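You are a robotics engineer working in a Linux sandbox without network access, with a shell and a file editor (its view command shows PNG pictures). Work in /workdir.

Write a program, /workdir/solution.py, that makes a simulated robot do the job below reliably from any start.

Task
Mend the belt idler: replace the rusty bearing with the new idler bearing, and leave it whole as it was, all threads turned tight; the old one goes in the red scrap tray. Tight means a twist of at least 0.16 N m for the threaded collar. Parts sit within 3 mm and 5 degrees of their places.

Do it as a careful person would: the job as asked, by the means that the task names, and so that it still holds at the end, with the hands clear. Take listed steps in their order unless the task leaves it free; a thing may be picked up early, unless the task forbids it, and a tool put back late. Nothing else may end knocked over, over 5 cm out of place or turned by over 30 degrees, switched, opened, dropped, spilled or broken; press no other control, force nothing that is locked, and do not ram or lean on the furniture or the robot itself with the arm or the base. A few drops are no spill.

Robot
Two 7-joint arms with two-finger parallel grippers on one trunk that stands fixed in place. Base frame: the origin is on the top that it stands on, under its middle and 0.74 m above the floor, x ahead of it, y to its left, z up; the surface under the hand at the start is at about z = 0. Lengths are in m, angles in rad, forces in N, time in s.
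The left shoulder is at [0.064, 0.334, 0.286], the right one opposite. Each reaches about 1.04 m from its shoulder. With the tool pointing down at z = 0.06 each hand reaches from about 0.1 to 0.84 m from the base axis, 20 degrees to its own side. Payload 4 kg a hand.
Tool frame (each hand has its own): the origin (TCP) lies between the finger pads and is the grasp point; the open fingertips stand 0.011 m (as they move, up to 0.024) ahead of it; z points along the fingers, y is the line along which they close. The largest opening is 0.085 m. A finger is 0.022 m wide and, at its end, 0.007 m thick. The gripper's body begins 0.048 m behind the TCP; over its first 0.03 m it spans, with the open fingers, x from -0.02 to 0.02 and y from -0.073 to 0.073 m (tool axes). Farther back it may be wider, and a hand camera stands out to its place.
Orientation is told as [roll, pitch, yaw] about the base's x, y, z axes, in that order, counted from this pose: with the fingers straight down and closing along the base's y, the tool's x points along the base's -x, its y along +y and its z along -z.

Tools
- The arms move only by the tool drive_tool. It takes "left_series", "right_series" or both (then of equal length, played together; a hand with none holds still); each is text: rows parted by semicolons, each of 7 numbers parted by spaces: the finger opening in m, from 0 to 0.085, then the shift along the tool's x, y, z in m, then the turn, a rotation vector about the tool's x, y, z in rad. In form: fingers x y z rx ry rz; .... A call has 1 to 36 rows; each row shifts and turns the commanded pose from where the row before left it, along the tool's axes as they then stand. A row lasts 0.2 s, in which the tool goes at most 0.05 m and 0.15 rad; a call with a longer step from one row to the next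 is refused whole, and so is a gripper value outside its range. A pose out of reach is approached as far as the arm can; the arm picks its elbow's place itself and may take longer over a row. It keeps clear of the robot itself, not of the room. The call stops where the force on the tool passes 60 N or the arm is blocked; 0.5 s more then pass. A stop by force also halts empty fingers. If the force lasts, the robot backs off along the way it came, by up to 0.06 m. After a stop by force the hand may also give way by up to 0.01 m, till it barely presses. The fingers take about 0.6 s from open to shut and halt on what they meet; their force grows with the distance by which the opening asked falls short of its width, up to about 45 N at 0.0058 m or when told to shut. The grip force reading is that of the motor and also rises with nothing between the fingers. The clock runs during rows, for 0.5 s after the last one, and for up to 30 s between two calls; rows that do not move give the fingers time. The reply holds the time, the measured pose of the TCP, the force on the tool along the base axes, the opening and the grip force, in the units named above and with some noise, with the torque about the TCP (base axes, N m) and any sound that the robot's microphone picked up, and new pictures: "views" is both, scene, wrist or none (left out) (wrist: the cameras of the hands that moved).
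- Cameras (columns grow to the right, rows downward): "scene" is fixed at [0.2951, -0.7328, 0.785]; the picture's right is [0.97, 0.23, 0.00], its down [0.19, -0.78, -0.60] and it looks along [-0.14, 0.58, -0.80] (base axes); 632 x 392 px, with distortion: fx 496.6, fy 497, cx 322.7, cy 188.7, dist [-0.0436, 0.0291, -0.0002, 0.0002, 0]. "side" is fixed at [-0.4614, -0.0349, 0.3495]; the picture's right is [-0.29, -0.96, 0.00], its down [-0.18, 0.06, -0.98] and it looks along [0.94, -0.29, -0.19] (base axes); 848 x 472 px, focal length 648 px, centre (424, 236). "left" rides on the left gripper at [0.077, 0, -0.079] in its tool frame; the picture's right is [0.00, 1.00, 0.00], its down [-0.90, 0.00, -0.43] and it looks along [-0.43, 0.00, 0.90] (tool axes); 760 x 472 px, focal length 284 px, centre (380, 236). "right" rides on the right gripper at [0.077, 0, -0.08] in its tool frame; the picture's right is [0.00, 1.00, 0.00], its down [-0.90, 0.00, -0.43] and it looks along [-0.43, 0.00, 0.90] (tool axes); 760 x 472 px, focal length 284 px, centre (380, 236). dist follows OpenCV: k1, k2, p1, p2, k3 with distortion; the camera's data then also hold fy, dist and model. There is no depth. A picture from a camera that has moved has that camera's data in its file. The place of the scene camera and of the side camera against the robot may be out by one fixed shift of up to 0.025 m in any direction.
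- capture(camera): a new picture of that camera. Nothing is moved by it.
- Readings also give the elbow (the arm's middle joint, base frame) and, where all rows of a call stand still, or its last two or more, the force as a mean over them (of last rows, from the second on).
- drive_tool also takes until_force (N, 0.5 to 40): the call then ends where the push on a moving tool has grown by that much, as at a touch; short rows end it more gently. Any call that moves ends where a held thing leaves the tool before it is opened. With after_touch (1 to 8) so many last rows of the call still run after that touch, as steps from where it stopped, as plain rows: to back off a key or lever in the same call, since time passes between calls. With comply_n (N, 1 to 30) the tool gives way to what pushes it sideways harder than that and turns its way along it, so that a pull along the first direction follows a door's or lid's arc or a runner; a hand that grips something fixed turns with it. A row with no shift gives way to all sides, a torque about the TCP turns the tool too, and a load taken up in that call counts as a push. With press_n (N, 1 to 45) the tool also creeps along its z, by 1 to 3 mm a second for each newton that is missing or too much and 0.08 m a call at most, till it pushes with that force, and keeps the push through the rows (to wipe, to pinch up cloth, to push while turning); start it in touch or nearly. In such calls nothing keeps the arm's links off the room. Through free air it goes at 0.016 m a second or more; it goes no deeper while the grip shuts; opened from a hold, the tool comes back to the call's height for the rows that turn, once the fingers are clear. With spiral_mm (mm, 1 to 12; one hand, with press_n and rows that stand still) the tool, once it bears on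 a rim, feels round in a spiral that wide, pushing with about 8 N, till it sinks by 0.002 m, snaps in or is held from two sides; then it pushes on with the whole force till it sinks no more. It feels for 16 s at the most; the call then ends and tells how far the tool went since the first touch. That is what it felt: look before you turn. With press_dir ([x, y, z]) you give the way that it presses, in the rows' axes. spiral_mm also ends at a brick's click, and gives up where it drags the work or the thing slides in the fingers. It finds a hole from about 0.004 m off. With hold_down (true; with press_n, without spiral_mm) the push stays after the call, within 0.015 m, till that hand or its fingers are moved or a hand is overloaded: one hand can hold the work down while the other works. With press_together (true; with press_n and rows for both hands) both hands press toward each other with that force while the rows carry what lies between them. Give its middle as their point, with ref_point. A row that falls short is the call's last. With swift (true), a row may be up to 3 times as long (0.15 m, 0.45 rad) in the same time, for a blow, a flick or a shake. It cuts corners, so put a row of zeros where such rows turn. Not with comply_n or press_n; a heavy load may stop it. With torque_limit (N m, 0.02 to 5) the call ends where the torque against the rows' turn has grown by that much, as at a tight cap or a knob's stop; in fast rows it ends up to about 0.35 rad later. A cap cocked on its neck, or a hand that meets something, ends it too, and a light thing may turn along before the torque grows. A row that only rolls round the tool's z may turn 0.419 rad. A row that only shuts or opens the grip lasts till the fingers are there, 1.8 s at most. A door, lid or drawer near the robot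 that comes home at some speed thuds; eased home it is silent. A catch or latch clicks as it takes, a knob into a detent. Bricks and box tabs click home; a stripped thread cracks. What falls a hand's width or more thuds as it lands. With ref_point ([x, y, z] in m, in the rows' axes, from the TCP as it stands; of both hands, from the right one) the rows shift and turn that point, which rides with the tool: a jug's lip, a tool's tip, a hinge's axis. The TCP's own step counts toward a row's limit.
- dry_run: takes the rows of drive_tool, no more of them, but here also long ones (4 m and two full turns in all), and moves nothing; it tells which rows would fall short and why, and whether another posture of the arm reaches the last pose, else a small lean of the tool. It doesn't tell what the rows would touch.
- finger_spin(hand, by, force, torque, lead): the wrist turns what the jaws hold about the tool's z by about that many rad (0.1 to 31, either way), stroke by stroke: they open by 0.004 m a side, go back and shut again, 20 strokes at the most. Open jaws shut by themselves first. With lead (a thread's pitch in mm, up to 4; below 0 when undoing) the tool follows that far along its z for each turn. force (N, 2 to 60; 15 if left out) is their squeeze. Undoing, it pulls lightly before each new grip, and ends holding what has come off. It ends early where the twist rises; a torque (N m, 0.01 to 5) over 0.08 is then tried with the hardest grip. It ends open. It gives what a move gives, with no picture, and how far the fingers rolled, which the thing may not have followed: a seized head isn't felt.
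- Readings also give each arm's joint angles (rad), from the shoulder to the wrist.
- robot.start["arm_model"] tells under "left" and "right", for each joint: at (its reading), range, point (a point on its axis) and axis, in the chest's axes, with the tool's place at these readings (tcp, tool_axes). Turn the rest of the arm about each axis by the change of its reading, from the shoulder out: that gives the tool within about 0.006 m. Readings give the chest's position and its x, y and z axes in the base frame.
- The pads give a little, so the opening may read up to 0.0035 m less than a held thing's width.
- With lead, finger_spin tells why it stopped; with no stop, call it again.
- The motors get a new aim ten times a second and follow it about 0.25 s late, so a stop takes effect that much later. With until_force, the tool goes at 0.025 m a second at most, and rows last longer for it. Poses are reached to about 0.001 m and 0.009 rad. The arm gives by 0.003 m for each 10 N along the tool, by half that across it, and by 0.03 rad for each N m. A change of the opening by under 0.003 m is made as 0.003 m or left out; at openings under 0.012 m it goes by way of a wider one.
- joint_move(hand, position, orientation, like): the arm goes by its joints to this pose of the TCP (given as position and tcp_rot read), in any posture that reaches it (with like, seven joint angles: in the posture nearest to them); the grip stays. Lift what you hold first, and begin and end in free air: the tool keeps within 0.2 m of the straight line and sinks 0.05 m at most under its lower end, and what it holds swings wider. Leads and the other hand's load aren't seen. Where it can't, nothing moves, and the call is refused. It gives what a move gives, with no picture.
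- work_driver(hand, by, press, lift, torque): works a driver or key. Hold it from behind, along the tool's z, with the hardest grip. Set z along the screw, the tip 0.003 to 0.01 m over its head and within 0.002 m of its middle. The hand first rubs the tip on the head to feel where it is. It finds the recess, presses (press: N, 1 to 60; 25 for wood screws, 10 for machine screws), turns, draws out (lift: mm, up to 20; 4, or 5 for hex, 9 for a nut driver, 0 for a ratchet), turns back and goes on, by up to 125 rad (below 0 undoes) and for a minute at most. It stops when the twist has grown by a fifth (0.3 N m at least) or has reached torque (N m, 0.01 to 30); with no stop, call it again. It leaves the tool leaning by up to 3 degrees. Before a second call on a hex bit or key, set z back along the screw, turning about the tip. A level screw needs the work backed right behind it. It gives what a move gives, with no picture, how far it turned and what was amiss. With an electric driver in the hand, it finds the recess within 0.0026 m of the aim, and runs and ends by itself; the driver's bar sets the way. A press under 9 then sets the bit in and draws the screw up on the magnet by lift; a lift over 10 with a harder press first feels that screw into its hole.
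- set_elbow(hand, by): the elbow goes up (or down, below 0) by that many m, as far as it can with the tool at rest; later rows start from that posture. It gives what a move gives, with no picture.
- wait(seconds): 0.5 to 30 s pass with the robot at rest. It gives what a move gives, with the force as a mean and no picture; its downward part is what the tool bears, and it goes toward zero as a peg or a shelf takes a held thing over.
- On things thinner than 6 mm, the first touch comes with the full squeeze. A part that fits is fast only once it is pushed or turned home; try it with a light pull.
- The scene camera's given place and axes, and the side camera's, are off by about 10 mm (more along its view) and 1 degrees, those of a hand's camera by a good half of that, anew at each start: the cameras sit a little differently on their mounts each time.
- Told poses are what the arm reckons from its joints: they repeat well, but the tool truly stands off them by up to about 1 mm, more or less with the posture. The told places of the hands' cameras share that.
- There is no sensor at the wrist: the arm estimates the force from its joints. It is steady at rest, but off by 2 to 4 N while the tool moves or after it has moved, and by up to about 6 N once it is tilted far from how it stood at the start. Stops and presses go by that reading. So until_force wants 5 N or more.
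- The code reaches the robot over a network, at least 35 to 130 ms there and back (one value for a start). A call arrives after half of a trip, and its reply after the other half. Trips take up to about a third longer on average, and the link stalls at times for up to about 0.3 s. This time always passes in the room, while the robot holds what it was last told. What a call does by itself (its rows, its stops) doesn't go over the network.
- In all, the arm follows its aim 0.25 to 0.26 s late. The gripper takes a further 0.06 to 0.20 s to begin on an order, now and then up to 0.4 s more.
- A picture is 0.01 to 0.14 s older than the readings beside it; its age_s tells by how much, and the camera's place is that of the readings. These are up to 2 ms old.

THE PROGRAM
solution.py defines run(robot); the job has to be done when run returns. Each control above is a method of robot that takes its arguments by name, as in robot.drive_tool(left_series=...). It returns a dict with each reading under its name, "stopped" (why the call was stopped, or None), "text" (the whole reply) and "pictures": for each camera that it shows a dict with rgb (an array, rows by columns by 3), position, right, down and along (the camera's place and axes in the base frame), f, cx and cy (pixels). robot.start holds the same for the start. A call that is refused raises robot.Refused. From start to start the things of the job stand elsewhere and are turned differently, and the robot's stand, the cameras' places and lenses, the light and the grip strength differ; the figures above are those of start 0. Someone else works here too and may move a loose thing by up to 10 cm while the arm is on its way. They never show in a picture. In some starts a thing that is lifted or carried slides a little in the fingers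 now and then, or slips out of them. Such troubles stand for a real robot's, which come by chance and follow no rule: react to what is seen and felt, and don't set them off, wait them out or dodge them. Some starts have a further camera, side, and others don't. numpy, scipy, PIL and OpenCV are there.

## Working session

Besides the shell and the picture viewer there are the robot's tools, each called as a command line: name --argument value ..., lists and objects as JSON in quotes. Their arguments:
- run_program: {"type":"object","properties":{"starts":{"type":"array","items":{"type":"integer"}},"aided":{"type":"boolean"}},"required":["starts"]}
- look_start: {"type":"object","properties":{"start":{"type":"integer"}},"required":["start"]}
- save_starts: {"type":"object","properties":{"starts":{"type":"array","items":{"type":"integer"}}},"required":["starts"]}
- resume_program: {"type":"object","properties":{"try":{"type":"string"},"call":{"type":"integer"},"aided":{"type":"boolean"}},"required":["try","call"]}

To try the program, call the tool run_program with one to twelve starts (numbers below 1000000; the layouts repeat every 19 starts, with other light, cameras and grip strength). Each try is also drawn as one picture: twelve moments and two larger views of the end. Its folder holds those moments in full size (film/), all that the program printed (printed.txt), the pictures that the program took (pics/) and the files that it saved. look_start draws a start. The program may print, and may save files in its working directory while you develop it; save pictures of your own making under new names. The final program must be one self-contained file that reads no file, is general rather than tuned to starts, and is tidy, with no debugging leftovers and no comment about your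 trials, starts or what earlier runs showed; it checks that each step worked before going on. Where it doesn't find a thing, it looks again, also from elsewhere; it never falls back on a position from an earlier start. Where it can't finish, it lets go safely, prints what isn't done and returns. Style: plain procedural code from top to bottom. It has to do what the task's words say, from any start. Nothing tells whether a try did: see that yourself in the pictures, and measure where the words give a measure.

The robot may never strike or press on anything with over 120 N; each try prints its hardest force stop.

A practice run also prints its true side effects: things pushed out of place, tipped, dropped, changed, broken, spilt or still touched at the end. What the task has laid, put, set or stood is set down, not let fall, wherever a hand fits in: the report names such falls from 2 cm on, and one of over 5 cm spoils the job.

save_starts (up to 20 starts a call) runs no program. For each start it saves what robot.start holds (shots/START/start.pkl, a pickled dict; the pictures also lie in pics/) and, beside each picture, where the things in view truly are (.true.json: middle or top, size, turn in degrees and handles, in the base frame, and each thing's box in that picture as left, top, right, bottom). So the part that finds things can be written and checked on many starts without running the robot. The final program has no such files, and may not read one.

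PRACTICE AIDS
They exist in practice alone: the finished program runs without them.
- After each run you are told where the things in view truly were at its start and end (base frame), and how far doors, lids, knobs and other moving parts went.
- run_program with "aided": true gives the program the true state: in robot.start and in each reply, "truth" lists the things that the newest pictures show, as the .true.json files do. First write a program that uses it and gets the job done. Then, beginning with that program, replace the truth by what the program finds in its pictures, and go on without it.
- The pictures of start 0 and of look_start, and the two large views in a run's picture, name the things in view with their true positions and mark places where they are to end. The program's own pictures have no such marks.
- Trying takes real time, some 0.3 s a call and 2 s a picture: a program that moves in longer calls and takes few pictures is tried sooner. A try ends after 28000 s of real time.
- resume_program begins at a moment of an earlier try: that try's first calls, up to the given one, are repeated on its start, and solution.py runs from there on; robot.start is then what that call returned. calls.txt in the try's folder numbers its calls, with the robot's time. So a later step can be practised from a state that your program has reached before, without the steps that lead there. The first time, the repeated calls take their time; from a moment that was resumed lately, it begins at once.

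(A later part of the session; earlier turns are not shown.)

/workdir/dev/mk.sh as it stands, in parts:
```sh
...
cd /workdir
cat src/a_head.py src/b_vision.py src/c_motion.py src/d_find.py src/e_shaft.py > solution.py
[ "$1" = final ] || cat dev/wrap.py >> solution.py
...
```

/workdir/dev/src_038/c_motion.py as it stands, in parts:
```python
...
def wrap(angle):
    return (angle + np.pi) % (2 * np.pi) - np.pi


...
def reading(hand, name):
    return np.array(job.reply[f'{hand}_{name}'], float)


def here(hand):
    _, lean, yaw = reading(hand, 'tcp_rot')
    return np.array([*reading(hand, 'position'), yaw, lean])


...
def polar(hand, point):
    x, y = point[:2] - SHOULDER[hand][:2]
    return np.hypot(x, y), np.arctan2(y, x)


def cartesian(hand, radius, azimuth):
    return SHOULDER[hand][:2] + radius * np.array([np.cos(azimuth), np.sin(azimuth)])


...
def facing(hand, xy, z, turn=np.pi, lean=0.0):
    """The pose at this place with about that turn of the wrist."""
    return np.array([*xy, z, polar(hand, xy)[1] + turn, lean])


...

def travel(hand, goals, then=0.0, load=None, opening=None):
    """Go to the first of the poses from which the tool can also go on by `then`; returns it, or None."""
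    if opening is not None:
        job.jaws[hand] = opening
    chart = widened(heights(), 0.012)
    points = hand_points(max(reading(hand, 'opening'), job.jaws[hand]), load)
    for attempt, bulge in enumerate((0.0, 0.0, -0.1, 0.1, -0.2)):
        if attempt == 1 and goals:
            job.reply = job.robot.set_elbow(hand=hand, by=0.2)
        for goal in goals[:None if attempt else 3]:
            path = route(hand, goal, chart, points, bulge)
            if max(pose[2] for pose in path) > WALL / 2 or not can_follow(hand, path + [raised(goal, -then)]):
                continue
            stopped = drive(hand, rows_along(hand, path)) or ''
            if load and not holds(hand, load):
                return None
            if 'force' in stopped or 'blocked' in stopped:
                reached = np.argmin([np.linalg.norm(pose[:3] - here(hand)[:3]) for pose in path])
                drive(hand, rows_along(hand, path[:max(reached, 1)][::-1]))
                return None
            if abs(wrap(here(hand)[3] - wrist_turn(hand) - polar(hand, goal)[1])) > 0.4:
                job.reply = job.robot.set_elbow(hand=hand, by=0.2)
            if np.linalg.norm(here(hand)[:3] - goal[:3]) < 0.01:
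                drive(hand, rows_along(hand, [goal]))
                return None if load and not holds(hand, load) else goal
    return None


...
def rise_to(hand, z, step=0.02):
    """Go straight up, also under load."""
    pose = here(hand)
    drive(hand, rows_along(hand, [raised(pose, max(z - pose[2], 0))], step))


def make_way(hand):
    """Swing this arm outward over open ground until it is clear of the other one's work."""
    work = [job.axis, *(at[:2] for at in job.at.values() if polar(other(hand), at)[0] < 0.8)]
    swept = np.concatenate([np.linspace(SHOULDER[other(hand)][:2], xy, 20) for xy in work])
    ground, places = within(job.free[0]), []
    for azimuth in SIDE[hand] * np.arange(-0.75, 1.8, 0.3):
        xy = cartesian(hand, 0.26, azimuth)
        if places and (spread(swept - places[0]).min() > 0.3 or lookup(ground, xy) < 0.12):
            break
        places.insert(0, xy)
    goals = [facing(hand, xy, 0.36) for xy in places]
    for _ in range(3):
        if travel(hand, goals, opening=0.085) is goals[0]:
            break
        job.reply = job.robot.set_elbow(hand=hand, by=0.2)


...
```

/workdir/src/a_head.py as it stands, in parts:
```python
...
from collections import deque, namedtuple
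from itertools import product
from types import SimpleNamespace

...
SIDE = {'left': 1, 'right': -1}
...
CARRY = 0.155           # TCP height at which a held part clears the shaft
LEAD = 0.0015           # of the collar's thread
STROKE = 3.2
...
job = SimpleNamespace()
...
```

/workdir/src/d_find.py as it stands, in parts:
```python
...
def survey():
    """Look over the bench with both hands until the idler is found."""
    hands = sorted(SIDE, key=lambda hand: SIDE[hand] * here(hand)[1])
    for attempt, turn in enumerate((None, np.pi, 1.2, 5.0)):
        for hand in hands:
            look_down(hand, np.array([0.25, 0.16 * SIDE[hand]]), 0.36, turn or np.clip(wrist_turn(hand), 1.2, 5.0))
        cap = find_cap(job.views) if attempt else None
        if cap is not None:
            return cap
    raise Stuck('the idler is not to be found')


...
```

```bash
cd /workdir && cat src/b_vision.py
```

```text
# ---------------------------------------------------------------- pictures

def make_view(camera, picture):
    """A picture with its camera's data and its colour classes."""
    rgb = cv2.GaussianBlur(picture['rgb'].astype(np.float32), (0, 0), 0.7)
    r, g, b = rgb.transpose(2, 0, 1)
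    warm, cool, light = (r - g) / (r + g + 8), (b - g) / (b + g + 8), rgb.max(2)
    green = (warm < -0.15) & (cool < 0.04) & (cool > -0.25)
    bench_light = np.median(light[green]) if green.any() else 80
    dark = light < 0.5 * bench_light
    black = dark & (abs(warm) < 0.15)
    colours = {'green': green, 'dark': dark, 'black': black, 'red': warm > 0.36,
               'floor': (warm > 0.08) & (warm < 0.36) & (cool > -0.07),
               'brown': (warm > 0.08) & (warm < 0.38) & (cool < -0.06),
               'gold': (warm > -0.02) & (warm < 0.2) & (cool < -0.14),
               'blue': (cool > 0.08) & (b > 1.25 * r),
               'grey': (abs(warm) < 0.1) & (abs(cool) < 0.1) & ~black}
    return SimpleNamespace(camera=camera, rgb=rgb, colours=colours, lens=picture,
                           place=np.array(picture['position']),
                           frame=np.array([picture['right'], picture['down'], picture['along']]).T)


def mounted(view, mount=None):
    """The camera's place and axes, corrected by the shift and turn found for its mount."""
    mount = job.mount.get(view.camera, np.zeros(6)) if mount is None else mount
    return view.place + view.frame @ mount[:3], view.frame @ Rotation.from_rotvec(mount[3:]).as_matrix()


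def project(view, points, mount=None):
    """Column, row and depth of points given in the base frame."""
    place, frame = mounted(view, mount)
    local = (points - place) @ frame
    depth = np.maximum(local[..., 2], 1e-3)
    x, y = local[..., 0] / depth, local[..., 1] / depth
    k1, k2 = view.lens.get('dist', (0, 0))[:2]
    rr = np.minimum(x * x + y * y, 3)
    scale = 1 + k1 * rr + k2 * rr * rr
    lens = view.lens
    return lens['cx'] + lens['f'] * x * scale, lens['cy'] + lens.get('fy', lens['f']) * y * scale, depth


def sample(view, image, points):
    """The image's values at points in the base frame; 0 outside the picture."""
    u, v, _ = project(view, points)
    return ndimage.map_coordinates(image.astype(np.float32), [v - 0.5, u - 0.5], order=1)


def at_height(xy, z):
    return np.concatenate([xy, np.broadcast_to(z, np.shape(xy)[:-1])[..., None]], -1)


def spread(offsets, turn=None):
    """Distance from a thing's middle, measured so that its outline lies at its radius."""
    if turn is None:
        return np.linalg.norm(offsets, axis=-1)
    along, across = offsets @ [np.cos(turn), np.sin(turn)], offsets @ [-np.sin(turn), np.cos(turn)]
    return np.maximum(abs(along) - TRAY_EXTRA, abs(across))


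def in_tray(xy):
    at = job.at.get(TRAY)
    return at is not None and spread(xy - at[:2], at[2]) < TRAY.radius


def square(half, step):
    ticks = np.arange(-round(half / step), round(half / step) + 1) * step
    return np.stack(np.meshgrid(ticks, ticks, indexing='ij'), -1)


def blobs(view, thing, centre, span, base=0.0):
    """Places near centre where the thing's colour has its shape: [(score, xy, turn, bench around it)]."""
    inner, outer, rise = thing.face
    step = 0.003 if thing is TRAY else max(0.001, span / 300)
    plane = square(span + outer + 0.02, step) + centre
    points = at_height(plane, base + rise)
    own, green = (sample(view, view.colours[c], points) for c in (thing.colour, 'green'))
    ground = green + (thing is not TRAY) * in_tray(plane)
    stencil = square(outer + 0.035, step)

    def mean(image, where):
        return cv2.filter2D(image, -1, where.astype(np.float32) / where.sum(), borderType=cv2.BORDER_CONSTANT)

    turns = np.arange(0, np.pi, np.pi / 18) if thing is TRAY else [None]
    scores = []
    for turn in turns:
        r = spread(stencil, turn)
        rim = (r > outer + 0.002) & (r < outer + 0.009)
        scores.append(mean(own - green, (r >= inner) & (r <= outer)) - mean(own, rim))
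    score, best = np.max(scores, 0), np.argmax(scores, 0)
    peak = (score == ndimage.maximum_filter(score, int(2 * outer / step))) & (score > 0.3)
    found = []
    for cell in sorted(zip(*np.nonzero(peak & (spread(plane - centre) <= span))), key=lambda c: -score[c])[:8]:
        turn = turns[best[cell]]
        r = spread(plane - plane[cell], turn) - thing.radius
        found.append((score[cell], plane[cell], turn, ground[(r > 0.004) & (r < 0.016)].mean()))
    return found


def fit_edges(view, thing, xy, base=0.0):
    """Fit the thing's outlines to the picture: its middle, and the share of the outlines that is seen."""
    channel = view.rgb @ np.float32(thing.channel)
    eye = mounted(view)[0]
    pixel = np.linalg.norm(eye - [*xy, base]) / view.lens['f']
    angle = np.linspace(0, 2 * np.pi, 48, endpoint=False)
    normal = np.tile(np.stack([np.cos(angle), np.sin(angle)], 1), (len(thing.edges), 1))
    radius, low, high, side = np.repeat(thing.edges, len(angle), 0).T
    design = np.column_stack([normal, side])
    for reach in (0.004, 0.0025, 0.0015):
        out = np.linspace(-1, 1, 41) * max(reach, 2.5 * pixel)
        z = base + np.where(normal @ (eye[:2] - xy) > radius, low, high)
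        points = at_height(xy + normal[:, None] * (radius[:, None] + out)[..., None], z[:, None])
        slope = -side[:, None] * ndimage.gaussian_filter1d(sample(view, channel, points),
                                                          0.6 * pixel / (out[1] - out[0]), order=1, mode='nearest')
        strength = slope.max(1) * pixel / (out[1] - out[0])
        crest = np.maximum(slope - 0.7 * slope.max(1, keepdims=True), 0) + 1e-9
        offset = crest @ out / crest.sum(1)
        clear = (strength > 2) & (strength > 0.25 * np.median(strength))
        if clear.sum() < 12:
            return xy, 0.0
        shift = optimize.least_squares(lambda s: np.append((design @ s - offset)[clear], s[2]), np.zeros(3),
                                       loss='cauchy', f_scale=0.5 * pixel).x
        xy = xy + shift[:2]
    on_line = abs(design @ shift - offset) < max(0.0006, 0.8 * pixel)
    return xy, np.mean(clear & on_line) * (abs(shift[2]) < max(0.0012, pixel))


def locate(view, thing, centre, span, base=0.0):
    """Where the picture shows the thing standing at the height base, nearest to centre; else None."""
    found = []
    for score, xy, turn, bench in blobs(view, thing, centre, span, base):
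        if thing is TRAY:
            if score > 0.6 and bench > 0.25:
                found.append(np.append(xy, turn))
        elif thing is RUSTY and in_tray(xy):
            if score > 0.5:
                found.append((xy, score))
        elif base > 0 or bench > 0.4:
            xy, share = fit_edges(view, thing, xy, base)
            twin = {NEW: UPPER, UPPER: NEW}.get(thing)
            if share > 0.68 and not (twin in job.at and spread(xy - job.at[twin]) < 0.025):
                found.append((xy, share))
    if thing is TRAY:
        return found[0] if found else None
    return min(found, key=lambda f: spread(f[0] - centre) - 0.2 * f[1])[0] if found else None


def is_bare(view, thing, at):
    """Whether the picture shows the bench where the thing should be."""
    points = at_height(at[:2] + square(0.7 * thing.radius, thing.radius / 6), 0.7 * thing.height)
    return sample(view, view.colours['green'], points).mean() > (0.15 if thing is TRAY else 0.5)


def find_cap(views):
    """The place of the idler's cap on which most pictures agree."""
    seen = []
    for view in views:
        for score, xy, _, _ in blobs(view, CAP, np.array([0.25, 0.0]), 0.55, CAP.seat):
            around = square(0.08, 0.01)
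            bench = sample(view, view.colours['green'], at_height(xy + around, CAP.seat)).mean()
            if score > 0.55 and bench > 0.2 and fit_edges(view, CAP, xy, CAP.seat)[1] > 0.88:
                seen.append((xy, bench * (1.0 if view.camera in SIDE else 0.5)))
    votes = [weight + sum(w for other, w in seen if spread(other - xy) < 0.05) for xy, weight in seen]
    return seen[int(np.argmax(votes))][0] if seen else None


def solve_mount(sightings, xy, z):
    """The error of a camera's mount and the place of a mark, from the mark's pixel in several views."""
    def misses(x):
        pixels = [project(view, np.append(x[6:], z), x[:6])[:2] for view, _ in sightings]
        return (np.array(pixels) - [pixel for _, pixel in sightings]).ravel()

    doubt = np.array([0.007] * 3 + [0.009] * 3)
    x = optimize.least_squares(lambda x: np.append(misses(x) / 0.4, x[:6] / doubt), np.append(np.zeros(6), xy),
                               x_scale=0.01).x
    return x[:6], x[6:], abs(misses(x)).max()


# ---------------------------------------------------------------- the map of the bench

def carve(view):
    """Whatever lies in front of bare bench or floor in a picture is free room."""
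    slack = 0.002 if view.camera in job.mount else 0.02 if view.camera in SIDE else 0.05
    floor = cv2.morphologyEx(view.colours['floor'].astype(np.uint8), cv2.MORPH_OPEN, np.ones((25, 25))) > 0
    for mask, unknown, target in ((view.colours['green'] | floor, ~job.free, job.free),
                                  (view.colours['green'], ~job.bench, job.bench)):
        room = cv2.distanceTransform(cv2.medianBlur(mask.astype(np.uint8), 3), cv2.DIST_L2, 3)
        unknown[:, [0, -1]] = unknown[:, :, [0, -1]] = False
        level, i, j = np.nonzero(unknown)
        points = at_height(GRID[i, j], LEVELS[level])
        depth = project(view, points)[2]
        target[level, i, j] = sample(view, room - 1, points) * depth / view.lens['f'] > slack


def within(seen):
    """How far each cell lies within the outline of these cells."""
    outline = cv2.convexHull(cv2.findNonZero(seen.astype(np.uint8)))
    inside = cv2.fillConvexPoly(np.zeros(seen.shape, np.uint8), outline, 1)
    return cv2.distanceTransform(inside, cv2.DIST_L2, 3) * CELL


def ramp(top):
    """Cut tall unseen room down to a ramp that rises away from the idler, as the leaflet does."""
    tall = (top > 0.04) & (top < WALL)
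    back = (job.axis - GRID[tall]) / spread(job.axis - GRID[tall])[:, None]
    depth = sum(CELL * (lookup(top, GRID[tall] + back * step) > 0) for step in np.arange(0.012, 0.14, CELL))
    top[tall] = np.minimum(top[tall], SLANT * depth)


def heights(without=None, slanted=False):
    """Height of what stands on each cell of the bench; unseen room counts as taken."""
    solid = ~job.free
    first_high = np.searchsorted(LEVELS, 0.05)
    solid[first_high:] = np.logical_and.accumulate(solid[first_high:])
    top = (solid * np.append(LEVELS[1:], TALL)[:, None, None]).max(0)

    def level(where, height):
        top[where] = np.minimum(top[where], height)

    def build(where, height):
        top[where] = np.maximum(top[where], height)

    if job.mount:
        build((top == TALL) & (within(job.free[0]) == 0), WALL)
    from_axis, from_mast = spread(GRID - job.axis), spread(GRID)
    from_arms = np.minimum(*(spread(GRID - shoulder[:2]) for shoulder in SHOULDER.values()))
    level((from_axis < 0.08) | (from_mast < 0.13) | (from_arms < 0.11), 0.037)
    for thing, at in job.at.items():
        outside = spread(GRID - at[:2], *at[2:]) - thing.radius
        level(outside < 0.025, thing.height)
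        level(outside < 0.008, 0)
    if slanted:
        ramp(top)
    for thing in {*STACK, NEW, *job.at} - {without}:
        height = thing.height + UPPER.height / 2 * (thing is PULLEY)
        if thing in job.at:
            outside = spread(GRID - job.at[thing][:2], *job.at[thing][2:]) - thing.radius
            build(abs(outside + 0.002) < 0.003 if thing is TRAY else outside < 0.001, height)
        elif without is not SHAFT:
            build(from_axis < thing.radius + 0.001, thing.seat + height)
    for radius, height in SHAFT if without is not SHAFT else ():
        build(from_axis < radius + 0.001, height)
    build((from_mast < 0.05) | ((abs(GRID[..., 0] + 0.02) < 0.095) & (abs(GRID[..., 1]) < 0.03)), 0.105)
    build(from_arms < 0.048, TALL)
    return top


def widened(top, margin):
    disc = cv2.getStructuringElement(cv2.MORPH_ELLIPSE, (2 * round(margin / CELL) + 1,) * 2)
    return cv2.dilate(np.where(top > 0, top, -1).astype(np.float32), disc)


def lookup(chart, xy):
    cell = np.clip(np.round((xy - GRID[0, 0]) / CELL).astype(int), 0, np.array(chart.shape) - 1)
    return chart[cell[..., 0], cell[..., 1]]


def hand_points(opening, load=None):
    """Points on the lower faces of the gripper and its load, in the tool frame."""
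    jaw = opening / 2
    boxes = [(-0.011, 0.011, jaw, jaw + 0.007, TIP), (-0.011, 0.011, jaw, jaw + 0.012, 0.010),
             (-0.011, 0.011, jaw, jaw + 0.021, -0.005), (-0.019, 0.019, jaw, jaw + 0.031, -0.017),
             (-0.02, 0.02, 0, 0.073, -0.047), (-0.055, 0.10, 0, 0.022, -0.068), (-0.038, 0.038, 0, 0.04, -0.082),
             (-0.045, 0.09, 0, 0.045, -0.115), *((-0.045, 0.045, 0, 0.045, z) for z in (-0.17, -0.23, -0.29, -0.35))]
    if load:
        boxes.append((-load.radius, load.radius, 0, 0.7 * load.radius, GRIP))
    points = [(x, side * y, z) for x0, x1, y0, y1, z in boxes for side in (1, -1)
              for x in np.linspace(x0, x1, int((x1 - x0) / 0.008) + 2)
              for y in np.linspace(y0, y1, int((y1 - y0) / 0.008) + 2)]
    return np.array(points)


def lift_needed(chart, points, pose):
    """How far the hand must rise from this pose to clear the chart's heights."""
    placed = pose[:3] + points @ axes(*pose[3:]).T
    return np.max(lookup(chart, placed[:, :2]) - placed[:, 2])


# ---------------------------------------------------------------- parts that have fallen

def evidence(view, part, xy):
    """Up to 1 where the part may show at these places, -1 where the bench does, 0 behind known things."""
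    colours, points = view.colours, at_height(xy, FALLEN)
    own = colours[{'blue': 'grey', 'black': 'dark'}.get(part.colour, part.colour)]
    ground = (colours['green'] | colours['red']) & ~colours['dark']
    seen = sample(view, np.select([own, ground], [1, -1], 0.3), points)
    chart = widened(np.maximum(heights(part), TRAY.height * in_tray(GRID) * (part is CAP)), MARGINS[0])
    for share in np.linspace(0, 1, 40) ** 2:
        ray = points + share * (mounted(view)[0] - points)
        seen[(lookup(chart, ray[..., :2]) > ray[..., 2]) & (seen > 0)] = 0
    return seen


def stray(part, views, around):
    """A place nearby where the part's colours have turned up on what was bare; else None."""
    plane = square(0.16, 0.002) + around
    score = cv2.GaussianBlur(sum(evidence(view, part, plane) for view in views), (0, 0), part.radius / 0.005)
    score *= lookup(job.bench[0] & (within(job.bench[0]) > 0.025), plane) | in_tray(plane)
    return plane.reshape(-1, 2)[np.argmax(score)] if score.max() > 1.1 else None


def rim(up):
    """Unit vectors all round an axis that is upright or level."""
    across = np.cross(up, [0, 1, 0] if up[2] else UP)
    angle = np.linspace(0, 2 * np.pi, 32, endpoint=False)
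    return np.outer(np.cos(angle), across) + np.outer(np.sin(angle), np.cross(up, across))


def is_hollow(views, xy):
    """Whether the standing cap has its dark opening on top."""
    points = [*xy, CAP.height] + np.multiply.outer([0.001, 0.006], rim(UP))
    inner, outer = np.median([sample(view, view.rgb[..., 0], points) for view in views], 2).T
    return np.any(inner < 0.5 * outer)


def collar_top(views, xy):
    """Where the standing collar's top points, told by the height of its outline; None without two close views."""
    rows = []
    for view in views:
        eye = mounted(view)[0]
        middle, share = fit_edges(view, COLLAR, xy, TRAY_FLOOR * in_tray(xy))
        if share > 0.5 and eye[2] < 0.25:
            rows.extend(np.column_stack([np.eye(2), (middle - eye[:2]) / eye[2], middle]))
    if len(rows) < 4:
        return None
    rows = np.array(rows)
    rise = np.linalg.lstsq(rows[:, :3], rows[:, 3], rcond=None)[0][2]
    return UP if rise > -0.0018 else -UP


def pose_of(part, views, xy):
    """Match the part's shape to its silhouettes: its middle, the direction of its top, and how well it fits."""
    body = ONE_WAY.get(part, ((part.radius, 0, part.height),))
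    step, half, floor = 0.0005, body[-1][2] / 2, TRAY_FLOOR * in_tray(xy)
    plane = square(2 * part.radius + 0.04, step) + xy
    images = [evidence(view, part, plane) for view in views]
    rated = []
    for up in (UP, -UP, *rim(UP)):
        middle, score, area = np.array([0, 0, floor + (half if up[2] else part.radius)]), 0, 0
        for view, image in zip(views, images):
            eye, shadow = mounted(view)[0] - [*xy, 0], np.zeros_like(image)
            for radius, *ends in body:
                rays = np.concatenate([middle + radius * rim(up) + (end - half) * up for end in ends]) - eye
                cells = (eye + rays * (FALLEN - eye[2]) / rays[:, 2:])[:, 1::-1] / step + len(plane) // 2
                cv2.fillConvexPoly(shadow, cv2.convexHull(np.int32(16 * cells)), 1, shift=4)
            score += cv2.filter2D(image, -1, shadow, borderType=cv2.BORDER_CONSTANT)
            area += shadow.sum()
        score[spread(plane - xy) > part.radius + 0.01] = -np.inf
        rated.append((score.max(), area, middle + [*plane.reshape(-1, 2)[np.argmax(score)], 0], up))
    score, area, middle, up = max(rated, key=lambda entry: entry[0])
    if up[2] and part not in (COLLAR, PULLEY):
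        up = -UP if part is CAP and is_hollow(views, middle[:2]) else UP
    return middle[:2], up, score / area
```

```bash
cd /workdir && cat dev/x24.py dev/x25.py dev/wrap.py dev/t24.py dev/dr.py dev/cap.py
```

```text
def _run(robot):
    global heights
    begin(robot); find_work()
    for part in STACK[:2]: remove(part)
    T=[t for p in _saved for t in p['truth'] or [] if t['name']=='leaflet'][0]
    c=np.array(T['centre'][:2]); a=np.radians(T['yaw']); u=np.array([np.cos(a),np.sin(a)]); n=np.array([-u[1],u[0]])
    if n@(c-job.axis)<0: n=-n
    hand=job.main; rng=np.random.default_rng(int(1e6*abs(job.axis[0]))%1000); plain=heights
    for k in range(6):
        part=(NEW,COLLAR,CAP)[k%3]; lean=(1.0,0.35)[(k+1)%4==0]
        try:
            fetch(part)
            heights=lambda without=None,slanted=True: plain(without,True)
            ok=False
            for j in range(40):
                xy=c+u*rng.uniform(-0.17,0.17)-n*(0.0965+max(part.radius,0.014)+rng.uniform(0.004,0.012)+0.0005*j)
                if not holds(hand,part): break
                if bench_stances(hand,part,xy,lean) and put(hand,part,xy,lean): ok=True; break
            heights=plain
            if not ok:
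                _log('EXP could not place')
                if not (holds(hand,part) and park(hand,part)): search(part,here(hand)[:2])
                continue
            del job.at[part]
            look(hand); _log('EXP drop',part.name,'off %.3f'%(-(xy-c)@n-0.0965),_tr())
            search(part,xy)
            fetch(part)
            if not park(hand,part): search(part,here(hand)[:2])
            look(hand); _log('EXP done',part.name,_fmt(job.at[part]),_tr())
        except Stuck as e:
            heights=plain; _log('EXP stuck',e); break
    let_go()


def run(robot):
    job.robot, job.reply = robot, robot.start
    job.jaws = {hand: 0.085 for hand in SIDE}
    hand = min(SIDE, key=lambda h: here(h)[2])
    q = lambda: np.round(reading(hand, 'joint angles'), 2)
    print(hand, np.round(here(hand), 3), q())
    rise_to(hand, 0.36); print(np.round(here(hand), 3), q())
    for radius in (polar(hand, here(hand))[0], 0.45, 0.35, 0.6):
        pose = facing(hand, cartesian(hand, radius, polar(hand, here(hand))[1]), 0.36)
        try:
            t = job.reply['clock']
            job.reply = robot.joint_move(hand=hand, position=pose[:3].tolist(), orientation=[0, 0, wrap(pose[3])], like=[*q()[:2], 0, q()[3], 0, 1.5, 0])
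            print(radius, 'ok', np.round(here(hand), 3), q(), job.reply['clock'] - t, job.reply['text'][:150]); break
        except robot.Refused as e:
            print(radius, str(e)[:300])


# ================= dev wrapper
import time as _time, pickle as _pickle, traceback as _tb
_T0 = _time.time()
_depth = [0]
_truth = {}
_saved = []
def _log(*a):
    with open('log.txt', 'a') as f: print('  ' * _depth[0] + ' '.join(str(v) for v in a), file=f)
def _fmt(v):
    if isinstance(v, Thing): return v.name.split()[0 if 'bearing' in v.name else -1]
    if isinstance(v, SimpleNamespace): return 'view'
    if isinstance(v, np.ndarray): return '[' + ' '.join('%.4f' % x for x in v.ravel()[:6]) + ']'
    if isinstance(v, (list, tuple)): return '(' + ','.join(_fmt(x) for x in v[:3]) + (',..%d' % len(v) if len(v) > 3 else '') + ')'
    if isinstance(v, float): return '%.4f' % v
    return str(v)[:40]
def _note(r):
    if 'truth' in r:
        _truth['all'] = r['truth']
def _tr():
    return ' '.join('%s(%s|%s)' % (t['name'].split()[0 if 'bearing' in t['name'] else -1][:3], ' '.join('%.0f' % (1000 * c) for c in t['centre']), t.get('tilt')) for t in _truth.get('all', []) if 'centre' in t and t['name'] != 'leaflet')
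class _Robot:
    def __init__(s, r): s.r = r; s.start = r.start; s.Refused = r.Refused; s.n = 0
    def __getattr__(s, name):
        f = getattr(s.r, name)
        def g(**kw):
            r = f(**kw); s.n += 1
            _note(r)
            if name == 'dry_run':
                if 'fall short' in r['text']: _log('#%d dry:' % s.n, r['text'][:130].replace('\n', ' '))
            elif name == 'capture':
                p = dict(r['pictures'][kw['camera']]); p['rgb'] = cv2.imencode('.jpg', p['rgb'], [cv2.IMWRITE_JPEG_QUALITY, 98, cv2.IMWRITE_JPEG_SAMPLING_FACTOR, cv2.IMWRITE_JPEG_SAMPLING_FACTOR_444])[1]
                _saved.append(dict(p, hand=kw['camera'], truth=r.get('truth'), mount=dict(job.mount), at={k.name: v for k, v in job.at.items()}, axis=job.axis, n=s.n, held=None if kw['camera'] not in SIDE else job.reply[kw['camera'] + '_opening'] * (job.jaws[kw['camera']] == 0)))
                _log('#%d pic %d' % (s.n, len(_saved) - 1), _tr())
            else:
                h = kw.get('hand') or ('left' if 'left_series' in kw else 'right')
                ex = [l for l in r['text'].split('\n') if l.startswith(('heard', 'felt', 'spiral'))]
                opt = {k: v for k, v in kw.items() if 'series' not in k}
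                _log('#%d %s t%.0f' % (s.n, h[0], r['clock']), ' '.join('%.1f' % (1000 * v) for v in r[h + '_position']), 'y%.2f l%.2f' % (r[h + '_tcp_rot'][2], r[h + '_tcp_rot'][1]), 'w%.1f' % (np.pi - SIDE[h] * r[h + '_joint angles'][6]), 'F', ' '.join('%.0f' % v for v in r[h + '_wrist_force']), 'T%.2f' % r[h + '_wrist_torque'][2], 'o%.1f/%.0f' % (1000 * r[h + '_opening'], r[h + '_gripper_force']), opt or '', (r['stopped'] or '').split('): ')[-1][:(300 if 'spiral_mm' in kw else 50)], ex or '', (r['text'][-300:].replace('\n', ' ') if 'spiral_mm' in kw else ''))
            return r
        return g
def _trace(name):
    f = globals()[name]
    def g(*a, **k):
        _log('>', name, *[_fmt(v) for v in a], *['%s=%s' % (n, _fmt(v)) for n, v in k.items()]); _depth[0] += 1
        try: r = f(*a, **k)
        finally: _depth[0] -= 1
        _log('<', name, _fmt(r), _tr() if name in ('take', 'put', 'probe', 'insert', 'tighten', 'over_shaft', 'mount') else '')
        return r
    globals()[name] = g
for _n in 'survey calibrate search hover pick take put park fetch scrap over_shaft probe unscrew tighten remove insert mount make_way let_go find pose_of collar_top shift_out'.split():
    if _n in globals(): _trace(_n)
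_run = run
def run(robot):
    try:
        _run(_Robot(robot))
    except Exception:
        _log(_tb.format_exc()); print(_tb.format_exc()[-600:])
    _log('real', _time.time() - _T0, 'clock', job.reply['clock'])
    _pickle.dump(_saved, open('views.pkl', 'wb'))
import glob,re,sys,numpy as np
SH={'l':np.array([64,334]),'r':np.array([64,-334])}
wrap=lambda a:(a+np.pi)%(2*np.pi)-np.pi
for f in sorted(glob.glob('/workdir/runs/%s*/log.txt'%sys.argv[1])):
    out=[]; cur=None
    for l in open(f):
        m=re.match(r'\s*#\d+ ([lr]) t\d+ (\S+) (\S+) (\S+) y(\S+) l(\S+) w(\S+)',l)
        if not m: continue
        h=m[1]; x,y,z,yaw,lean,w=map(float,m.groups()[1:]); d=np.array([x,y])-SH[h]; turn=(yaw-np.arctan2(d[1],d[0]))%(2*np.pi)
        if lean>0.9: cur=(h,np.hypot(*d),turn)
        elif cur and h==cur[0] and abs(lean)<0.05:
            out.append('%s r%.0f t%.1f%s'%(*cur,' FLIP' if abs(wrap(turn-w))>1.8 else '')); cur=None
    if out: print(f.split('/')[-2],'; '.join(out))
import sys,re,glob
key={'grease':'cap','threaded':'col','spacer':'bea','new':'idl','pulley':'pul'}
for f in sorted(glob.glob('/workdir/runs/%s*/log.txt'%sys.argv[1])):
    print('==',f.split('/')[-2],end=''); k=None
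    for l in open(f):
        s=l.strip(); w=s.split()
        if not w: continue
        if s.startswith('EXP drop'):
            k=key[w[2]]; print('\n',w[2][:6],re.search(r'off (\S+)',s)[1],end=' ')
        if k is None: continue
        if s.startswith('#') and ' pic ' in s: tr=re.findall(k+r'\(([^)]*)\)',s); pic=w[2]
        if s.startswith('< find'): print('| true',tr[:1],' '.join(w[2:]).replace('0000','').replace('00 ',' '),end=' ')
        if s.startswith('< pose_of'): print('q@%s=%s'%(pic,s.split(',')[-1][:4]),end=' ')
        if s.startswith('< closed'): print('c'+w[2][:4],end=' ')
        if s.startswith('< pick') and w[2]=='False': print('MISS',end=' ')
        if s.startswith('EXP done'): print('DONE',tr[:1],end='')
        if s.startswith('EXP stuck'): print(s,tr[:1],pic,end='')
        if 'passed its limit' in s or 'Error' in s: print(s[:80],end='')
    print()
import sys,glob,os
for d in sorted(glob.glob('/workdir/runs/%s_*'%sys.argv[1])):
    L=[l.split() for l in open(d+'/calls.txt') if l[0].isdigit()]
    C=[(int(l[0]),float(l[1])) for l in L if l[3]=='capture']
    print(d[-8:],len(C),' '.join('%d'%t for n,t in C[11:]), '|', open(d+'/printed.txt').read().strip())
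```

```bash
cd /workdir && python3 - <<'E'
p='src/c_motion.py'
s=open(p).read()
s=s.replace('''def travel(hand, goals, then=0.0, load=None, opening=None):
    """Go to the first of the poses from which the tool can also go on by `then`; returns it, or None."""
    if opening is not None:
        job.jaws[hand] = opening
''','''def unfold(hand):
    """Bring a wrist that has folded over backward into its usual posture, high above the bench."""
    rise_to(hand, HIGH)
    joints = reading(hand, 'joint angles').tolist()
    radius, azimuth = polar(hand, here(hand))
    pose = facing(hand, cartesian(hand, np.clip(radius, 0.3, 0.6), azimuth), HIGH)
    with suppress(job.robot.Refused):
        job.reply = job.robot.joint_move(hand=hand, position=pose[:3].tolist(), orientation=[0, 0, wrap(pose[3])],
                                         like=[*joints[:2], 0, joints[3], 0, 1.5, 0])


def travel(hand, goals, then=0.0, load=None, opening=None):
    """Go to the first of the poses from which the tool can also go on by `then`; returns it, or None."""
    if reading(hand, 'joint angles')[5] < 0:
        unfold(hand)
    if opening is not None:
        job.jaws[hand] = opening
''')
s=s.replace("goals = [facing(hand, xy, 0.36) for xy in places]","goals = [facing(hand, xy, HIGH) for xy in places]")
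open(p,'w').write(s)
p='src/a_head.py'
s=open(p).read()
s=s.replace("from itertools import product\n","from contextlib import suppress\nfrom itertools import product\n")
s=s.replace("LEAD = 0.0015 ","HIGH = 0.36             # and at which the hand clears everything\nLEAD = 0.0015 ")
open(p,'w').write(s)
p='src/d_find.py'
s=open(p).read()
s=s.replace("np.array([0.25, 0.16 * SIDE[hand]]), 0.36, turn","np.array([0.25, 0.16 * SIDE[hand]]), HIGH, turn")
open(p,'w').write(s)
p='dev/wrap.py'
s=open(p).read()
s=s.replace("collar_top shift_out'","collar_top shift_out unfold'")
open(p,'w').write(s)
E
grep -n "0\.36" src/*.py; dev/mk.sh; cat dev/x24.py >> solution.py; tail -5 solution.py; cat dev/x21.py | head -50
```

```text
src/a_head.py:45:HIGH = 0.36             # and at which the hand clears everything
src/b_vision.py:12:    colours = {'green': green, 'dark': dark, 'black': black, 'red': warm > 0.36,
src/b_vision.py:13:               'floor': (warm > 0.08) & (warm < 0.36) & (cool > -0.07),
1225 solution.py
            if not park(hand,part): search(part,here(hand)[:2])
            look(hand); _log('EXP done',part.name,_fmt(job.at[part]),_tr())
        except Stuck as e:
            heights=plain; _log('EXP stuck',e); break
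    let_go()

def _run(robot):
    begin(robot); find_work()
    for part in STACK: remove(part)
    hand=job.main
    rng=np.random.default_rng(int(1e6*abs(job.axis[0]))%1000)
    k0=rng.integers(5)
    for k in range(7):
        part=(CAP,COLLAR,SPACER,NEW,PULLEY)[(k+k0)%5]
        try:
            fetch(part)
            if not over_shaft(part,load=part): continue
            xy=next(free_places(part,False)); f=rng.uniform(0.1,0.8)
            goal=here(hand); goal[:2]+=f*(xy-job.axis)
            drive(hand,rows_along(hand,[goal]))
            off=spread(here(hand)[:2]-job.axis)
            set_jaws(hand,wide(part))
            look(hand); _log('EXP drop',part.name,'off %.3f'%off,_tr())
            search(part,here(hand)[:2])
            look(hand); _log('EXP done',part.name,_fmt(job.at[part]),_tr())
        except Stuck as e:
            _log('EXP stuck',e); break
    let_go()
```

run_program --starts '[116,125]' --aided true

```text
start 116: the program ran to its end; ended at 1810 s after 1225 calls; force stops 0; side effects: none; picture: runs/042_start116/film.png
truly, at the start (base frame, m): idler bearing middle [0.185, 0.092, 0.008], turned -72.0 degrees; idler pulley middle [0.18, 0.16, 0.064], turned -90.0 degrees; idler bearing middle [0.18, 0.16, 0.08], turned -90.0 degrees; threaded collar middle [0.18, 0.16, 0.095], turned -90.0 degrees; grease cap middle [0.18, 0.16, 0.111], turned -90.0 degrees; rusty bearing middle [0.18, 0.16, 0.048], turned -90.0 degrees; red scrap tray top [0.163, -0.078, 0.004], turned 110.0 degrees; leaflet middle [0.462, 0.213, 0.133], turned -81.0 degrees; scrap tray middle [0.163, -0.078, 0.014], turned 110.0 degrees
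truly, at the end (base frame, m): idler bearing middle [0.2, 0.064, 0.008], turned 97.0 degrees; idler pulley middle [0.18, 0.16, 0.064], turned -90.0 degrees; idler bearing middle [0.18, 0.16, 0.08], turned -90.0 degrees; threaded collar middle [0.383, 0.115, 0.014], turned -76.0 degrees; grease cap middle [0.272, 0.032, 0.008], turned -117.0 degrees; rusty bearing middle [0.18, 0.16, 0.048], turned -90.0 degrees; red scrap tray top [0.163, -0.078, 0.004], turned 110.0 degrees; leaflet middle [0.467, 0.214, 0.133], turned -80.0 degrees; scrap tray middle [0.163, -0.078, 0.014], turned 110.0 degrees

start 125: the program ran to its end; ended at 968 s after 643 calls; force stops 0; side effects: none; picture: runs/042_start125/film.png
truly, at the start (base frame, m): idler bearing middle [0.306, -0.261, 0.008], turned 138.0 degrees; idler pulley middle [0.226, -0.255, 0.064], turned -45.0 degrees; idler bearing middle [0.226, -0.255, 0.08], turned -45.0 degrees; threaded collar middle [0.226, -0.255, 0.095], turned -45.0 degrees; grease cap middle [0.226, -0.255, 0.111], turned -45.0 degrees; rusty bearing middle [0.226, -0.255, 0.048], turned -45.0 degrees; red scrap tray top [0.365, -0.424, 0.004], turned 24.0 degrees; leaflet middle [0.397, -0.033, 0.133], turned -55.0 degrees; scrap tray middle [0.365, -0.424, 0.014], turned 24.0 degrees
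truly, at the end (base frame, m): idler bearing middle [0.32, -0.245, 0.008], turned 161.0 degrees; idler pulley middle [0.226, -0.255, 0.064], turned -45.0 degrees; idler bearing middle [0.226, -0.255, 0.08], turned -45.0 degrees; threaded collar middle [0.272, -0.156, 0.007], turned -142.0 degrees; grease cap middle [0.288, -0.307, 0.008], turned 115.0 degrees; rusty bearing middle [0.226, -0.255, 0.048], turned -45.0 degrees; red scrap tray top [0.365, -0.424, 0.004], turned 24.0 degrees; scrap tray middle [0.365, -0.424, 0.014], turned 24.0 degrees; leaflet middle [0.398, -0.033, 0.133], turned -55.0 degrees
```

```bash
cd /workdir && python3 dev/dr.py 042; python3 dev/t24.py 042; grep -n "unfold" runs/042*/log.txt; grep -n "EXP" runs/042_start116/log.txt | cut -c1-150
```

```text
== 042_start116
 new 0.028 | true ['368 68 8|0'] ([0.3686 0.0688],[0. 0. 1.]) | true ['192 72 8|0'] ([0.1928 0.0718],[0. 0. 1.]) DONE ['192 71 8|0']
 thread 0.026 q@29=0.55 | true ['380 38 7|0'] ([0.3814 0.0385],[0. 0. 1.]) q@35=0.99 | true ['267 123 7|0'] ([0.2678 0.1241],[0. 0. 1.]) DONE ['268 116 7|0']
 grease 0.019 q@46=0.67 | true ['338 101 8|180'] ([0.3392 0.1007],[0. 0. -1.]) MISS q@51=0.86 | true ['255 67 8|180'] ([0.2562 0.0675],[0. 0. -1.]) q@57=0.83 | true ['271 34 9|90'] ([0.2719 0.0341],[0.1951 -0.9808 0.]) q@63=0.83 | true ['272 26 8|0'] ([0.2725 0.0269],[0. 0. 1.]) DONE ['272 32 8|0']
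 new 0.025 | true ['367 41 8|0'] ([0.3675 0.0417],[0. 0. 1.]) DONE ['200 64 8|0']
 thread 0.022 q@83=0.67 | true ['366 108 7|0'] ([0.3661 0.1082],[0. 0. 1.]) q@89=0.17 q@94=0.36 | true ['383 115 14|59'] ([0.22 0.2246],None) MISS q@100=0.16 q@105=0.37 | true ['383 115 14|59'] ([0.2198 0.2248],None) MISS q@111=0.16 q@116=0.37 | true ['383 115 14|59'] ([0.2196 0.2228],None) MISS q@122=0.17 q@127=0.35 | true ['383 115 14|59'] ([0.2198 0.2234],None) MISS q@133=0.17 q@138=0.36 | true ['383 115 14|59'] ([0.2196 0.2242],None) MISS q@144=0.18 q@149=0.35 | true ['383 115 14|59'] ([0.2193 0.2236],None) MISS q@155=0.17 q@160=0.36 | true ['383 115 14|59'] ([0.2204 0.2243],None) MISS q@166=0.17 q@171=0.36 | true ['383 115 14|59'] ([0.2195 0.2242],None) MISS q@177=0.17 q@182=0.35 | true ['383 115 14|59'] ([0.2198 0.2222],None) MISS q@188=0.17 q@193=0.35 | true ['383 115 14|59'] ([0.2198 0.2243],None) MISS q@199=0.17 q@204=0.37 | true ['383 115 14|59'] ([0.2196 0.2229],None) MISS q@210=0.17 q@215=0.37 | true ['383 115 14|59'] ([0.2195 0.2242],None) MISS EXP stuck the threaded collar cannot be stood up ['383 115 14|59'] 215
== 042_start125
 new 0.028 | true ['220 13 8|0'] ([0.2201 0.0129],[0. 0. 1.]) | true ['236 -156 8|0'] ([0.2362 -0.1558],[0. 0. 1.]) DONE ['324 -253 8|0']
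 thread 0.023 q@30=0.58 | true ['253 -24 7|0'] ([0.2539 -0.0242],None) q@36=0.94 | true ['288 -169 7|0'] ([0.2884 -0.1688],[0. 0. 1.]) DONE ['288 -173 7|0']
 grease 0.020 q@47=0.85 | true ['214 23 9|90'] ([0.2137 0.0228],[-0.8315 -0.5556 0.]) q@53=0.84 | true ['234 -153 8|0'] ([0.2341 -0.1531],[0. 0. 1.]) DONE ['283 -308 8|0']
 new 0.028 | true ['336 -161 8|0'] ([0.3363 -0.1615],[0. 0. 1.]) DONE ['320 -245 8|0']
 thread 0.023 q@73=0.64 | true ['265 -37 7|0'] ([0.2658 -0.0366],None) q@79=0.93 | true ['279 -153 7|0'] ([0.2797 -0.1529],[0. 0. 1.]) DONE ['272 -156 7|0']
 grease 0.019 q@90=0.85 | true ['250 -30 9|90'] ([0.2503 -0.0302],[-0.9239 -0.3827 0.]) q@96=0.83 | true ['211 -75 8|0'] ([0.2107 -0.0754],[0. 0. 1.]) DONE ['288 -307 8|0']
042_start116 r r485 t2.5; r r461 t2.7; r r524 t2.4; r r411 t3.8; r r410 t3.8; r r518 t2.4
042_start125 l r363 t5.0; l r405 t4.7 FLIP; l r346 t5.0; l r505 t3.4; l r420 t4.7 FLIP; l r410 t4.7; l r433 t4.5
runs/042_start116/log.txt:210:    > unfold right
runs/042_start116/log.txt:213:    < unfold None 
runs/042_start116/log.txt:314:    > unfold right
runs/042_start116/log.txt:317:    < unfold None 
runs/042_start116/log.txt:452:    > unfold right
runs/042_start116/log.txt:455:    < unfold None 
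runs/042_start116/log.txt:532:    > unfold right
runs/042_start116/log.txt:535:    < unfold None 
runs/042_start116/log.txt:581:    > unfold right
runs/042_start116/log.txt:584:    < unfold None 
runs/042_start125/log.txt:283:    > unfold left
runs/042_start125/log.txt:285:    < unfold None 
runs/042_start125/log.txt:290:    > unfold left
runs/042_start125/log.txt:293:    < unfold None 
runs/042_start125/log.txt:469:    > unfold left
runs/042_start125/log.txt:472:    < unfold None 
runs/042_start125/log.txt:653:    > unfold left
runs/042_start125/log.txt:655:    < unfold None 
runs/042_start125/log.txt:660:    > unfold left
runs/042_start125/log.txt:663:    < unfold None 
runs/042_start125/log.txt:831:          > unfold left
runs/042_start125/log.txt:834:          < unfold None 
207:EXP drop new bearing off 0.028 idl(368 68 8|0) pul(180 160 64|0) idl(180 160 80|0) col(268 114 7|0) cap(248 33 8|0) rus(180 160 48|0) tra(163 -78 
283:EXP done new bearing [0.1920 0.0720] idl(192 71 8|0) pul(180 160 64|0) idl(180 160 80|0) col(268 114 7|0) cap(248 33 8|0) rus(180 160 48|0) tra(16
311:EXP drop threaded collar off 0.026 idl(192 71 8|0) pul(180 160 64|0) idl(180 160 80|0) col(380 38 7|0) cap(248 33 8|0) rus(180 160 48|0) tra(163 -
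420:EXP done threaded collar [0.2680 0.1160] idl(192 71 8|0) pul(180 160 64|0) idl(180 160 80|0) col(268 116 7|0) cap(248 33 8|0) rus(180 160 48|0) tr
449:EXP drop grease cap off 0.019 idl(192 71 8|0) pul(180 160 64|0) idl(180 160 80|0) col(268 116 7|0) cap(338 101 8|180) rus(180 160 48|0) tra(163 -7
634:EXP done grease cap [0.2720 0.0320] idl(192 71 8|0) pul(180 160 64|0) idl(180 160 80|0) col(268 116 7|0) cap(272 32 8|0) rus(180 160 48|0) tra(163
663:EXP drop new bearing off 0.025 idl(367 41 8|0) pul(180 160 64|0) idl(180 160 80|0) col(268 116 7|0) cap(272 32 8|0) rus(180 160 48|0) tra(163 -78 
727:EXP done new bearing [0.2000 0.0640] idl(200 64 8|0) pul(180 160 64|0) idl(180 160 80|0) col(268 116 7|0) cap(272 32 8|0) rus(180 160 48|0) tra(16
755:EXP drop threaded collar off 0.022 idl(200 64 8|0) pul(180 160 64|0) idl(180 160 80|0) col(366 108 7|0) cap(272 32 8|0) rus(180 160 48|0) tra(163 
1444:EXP stuck the threaded collar cannot be stood up
```

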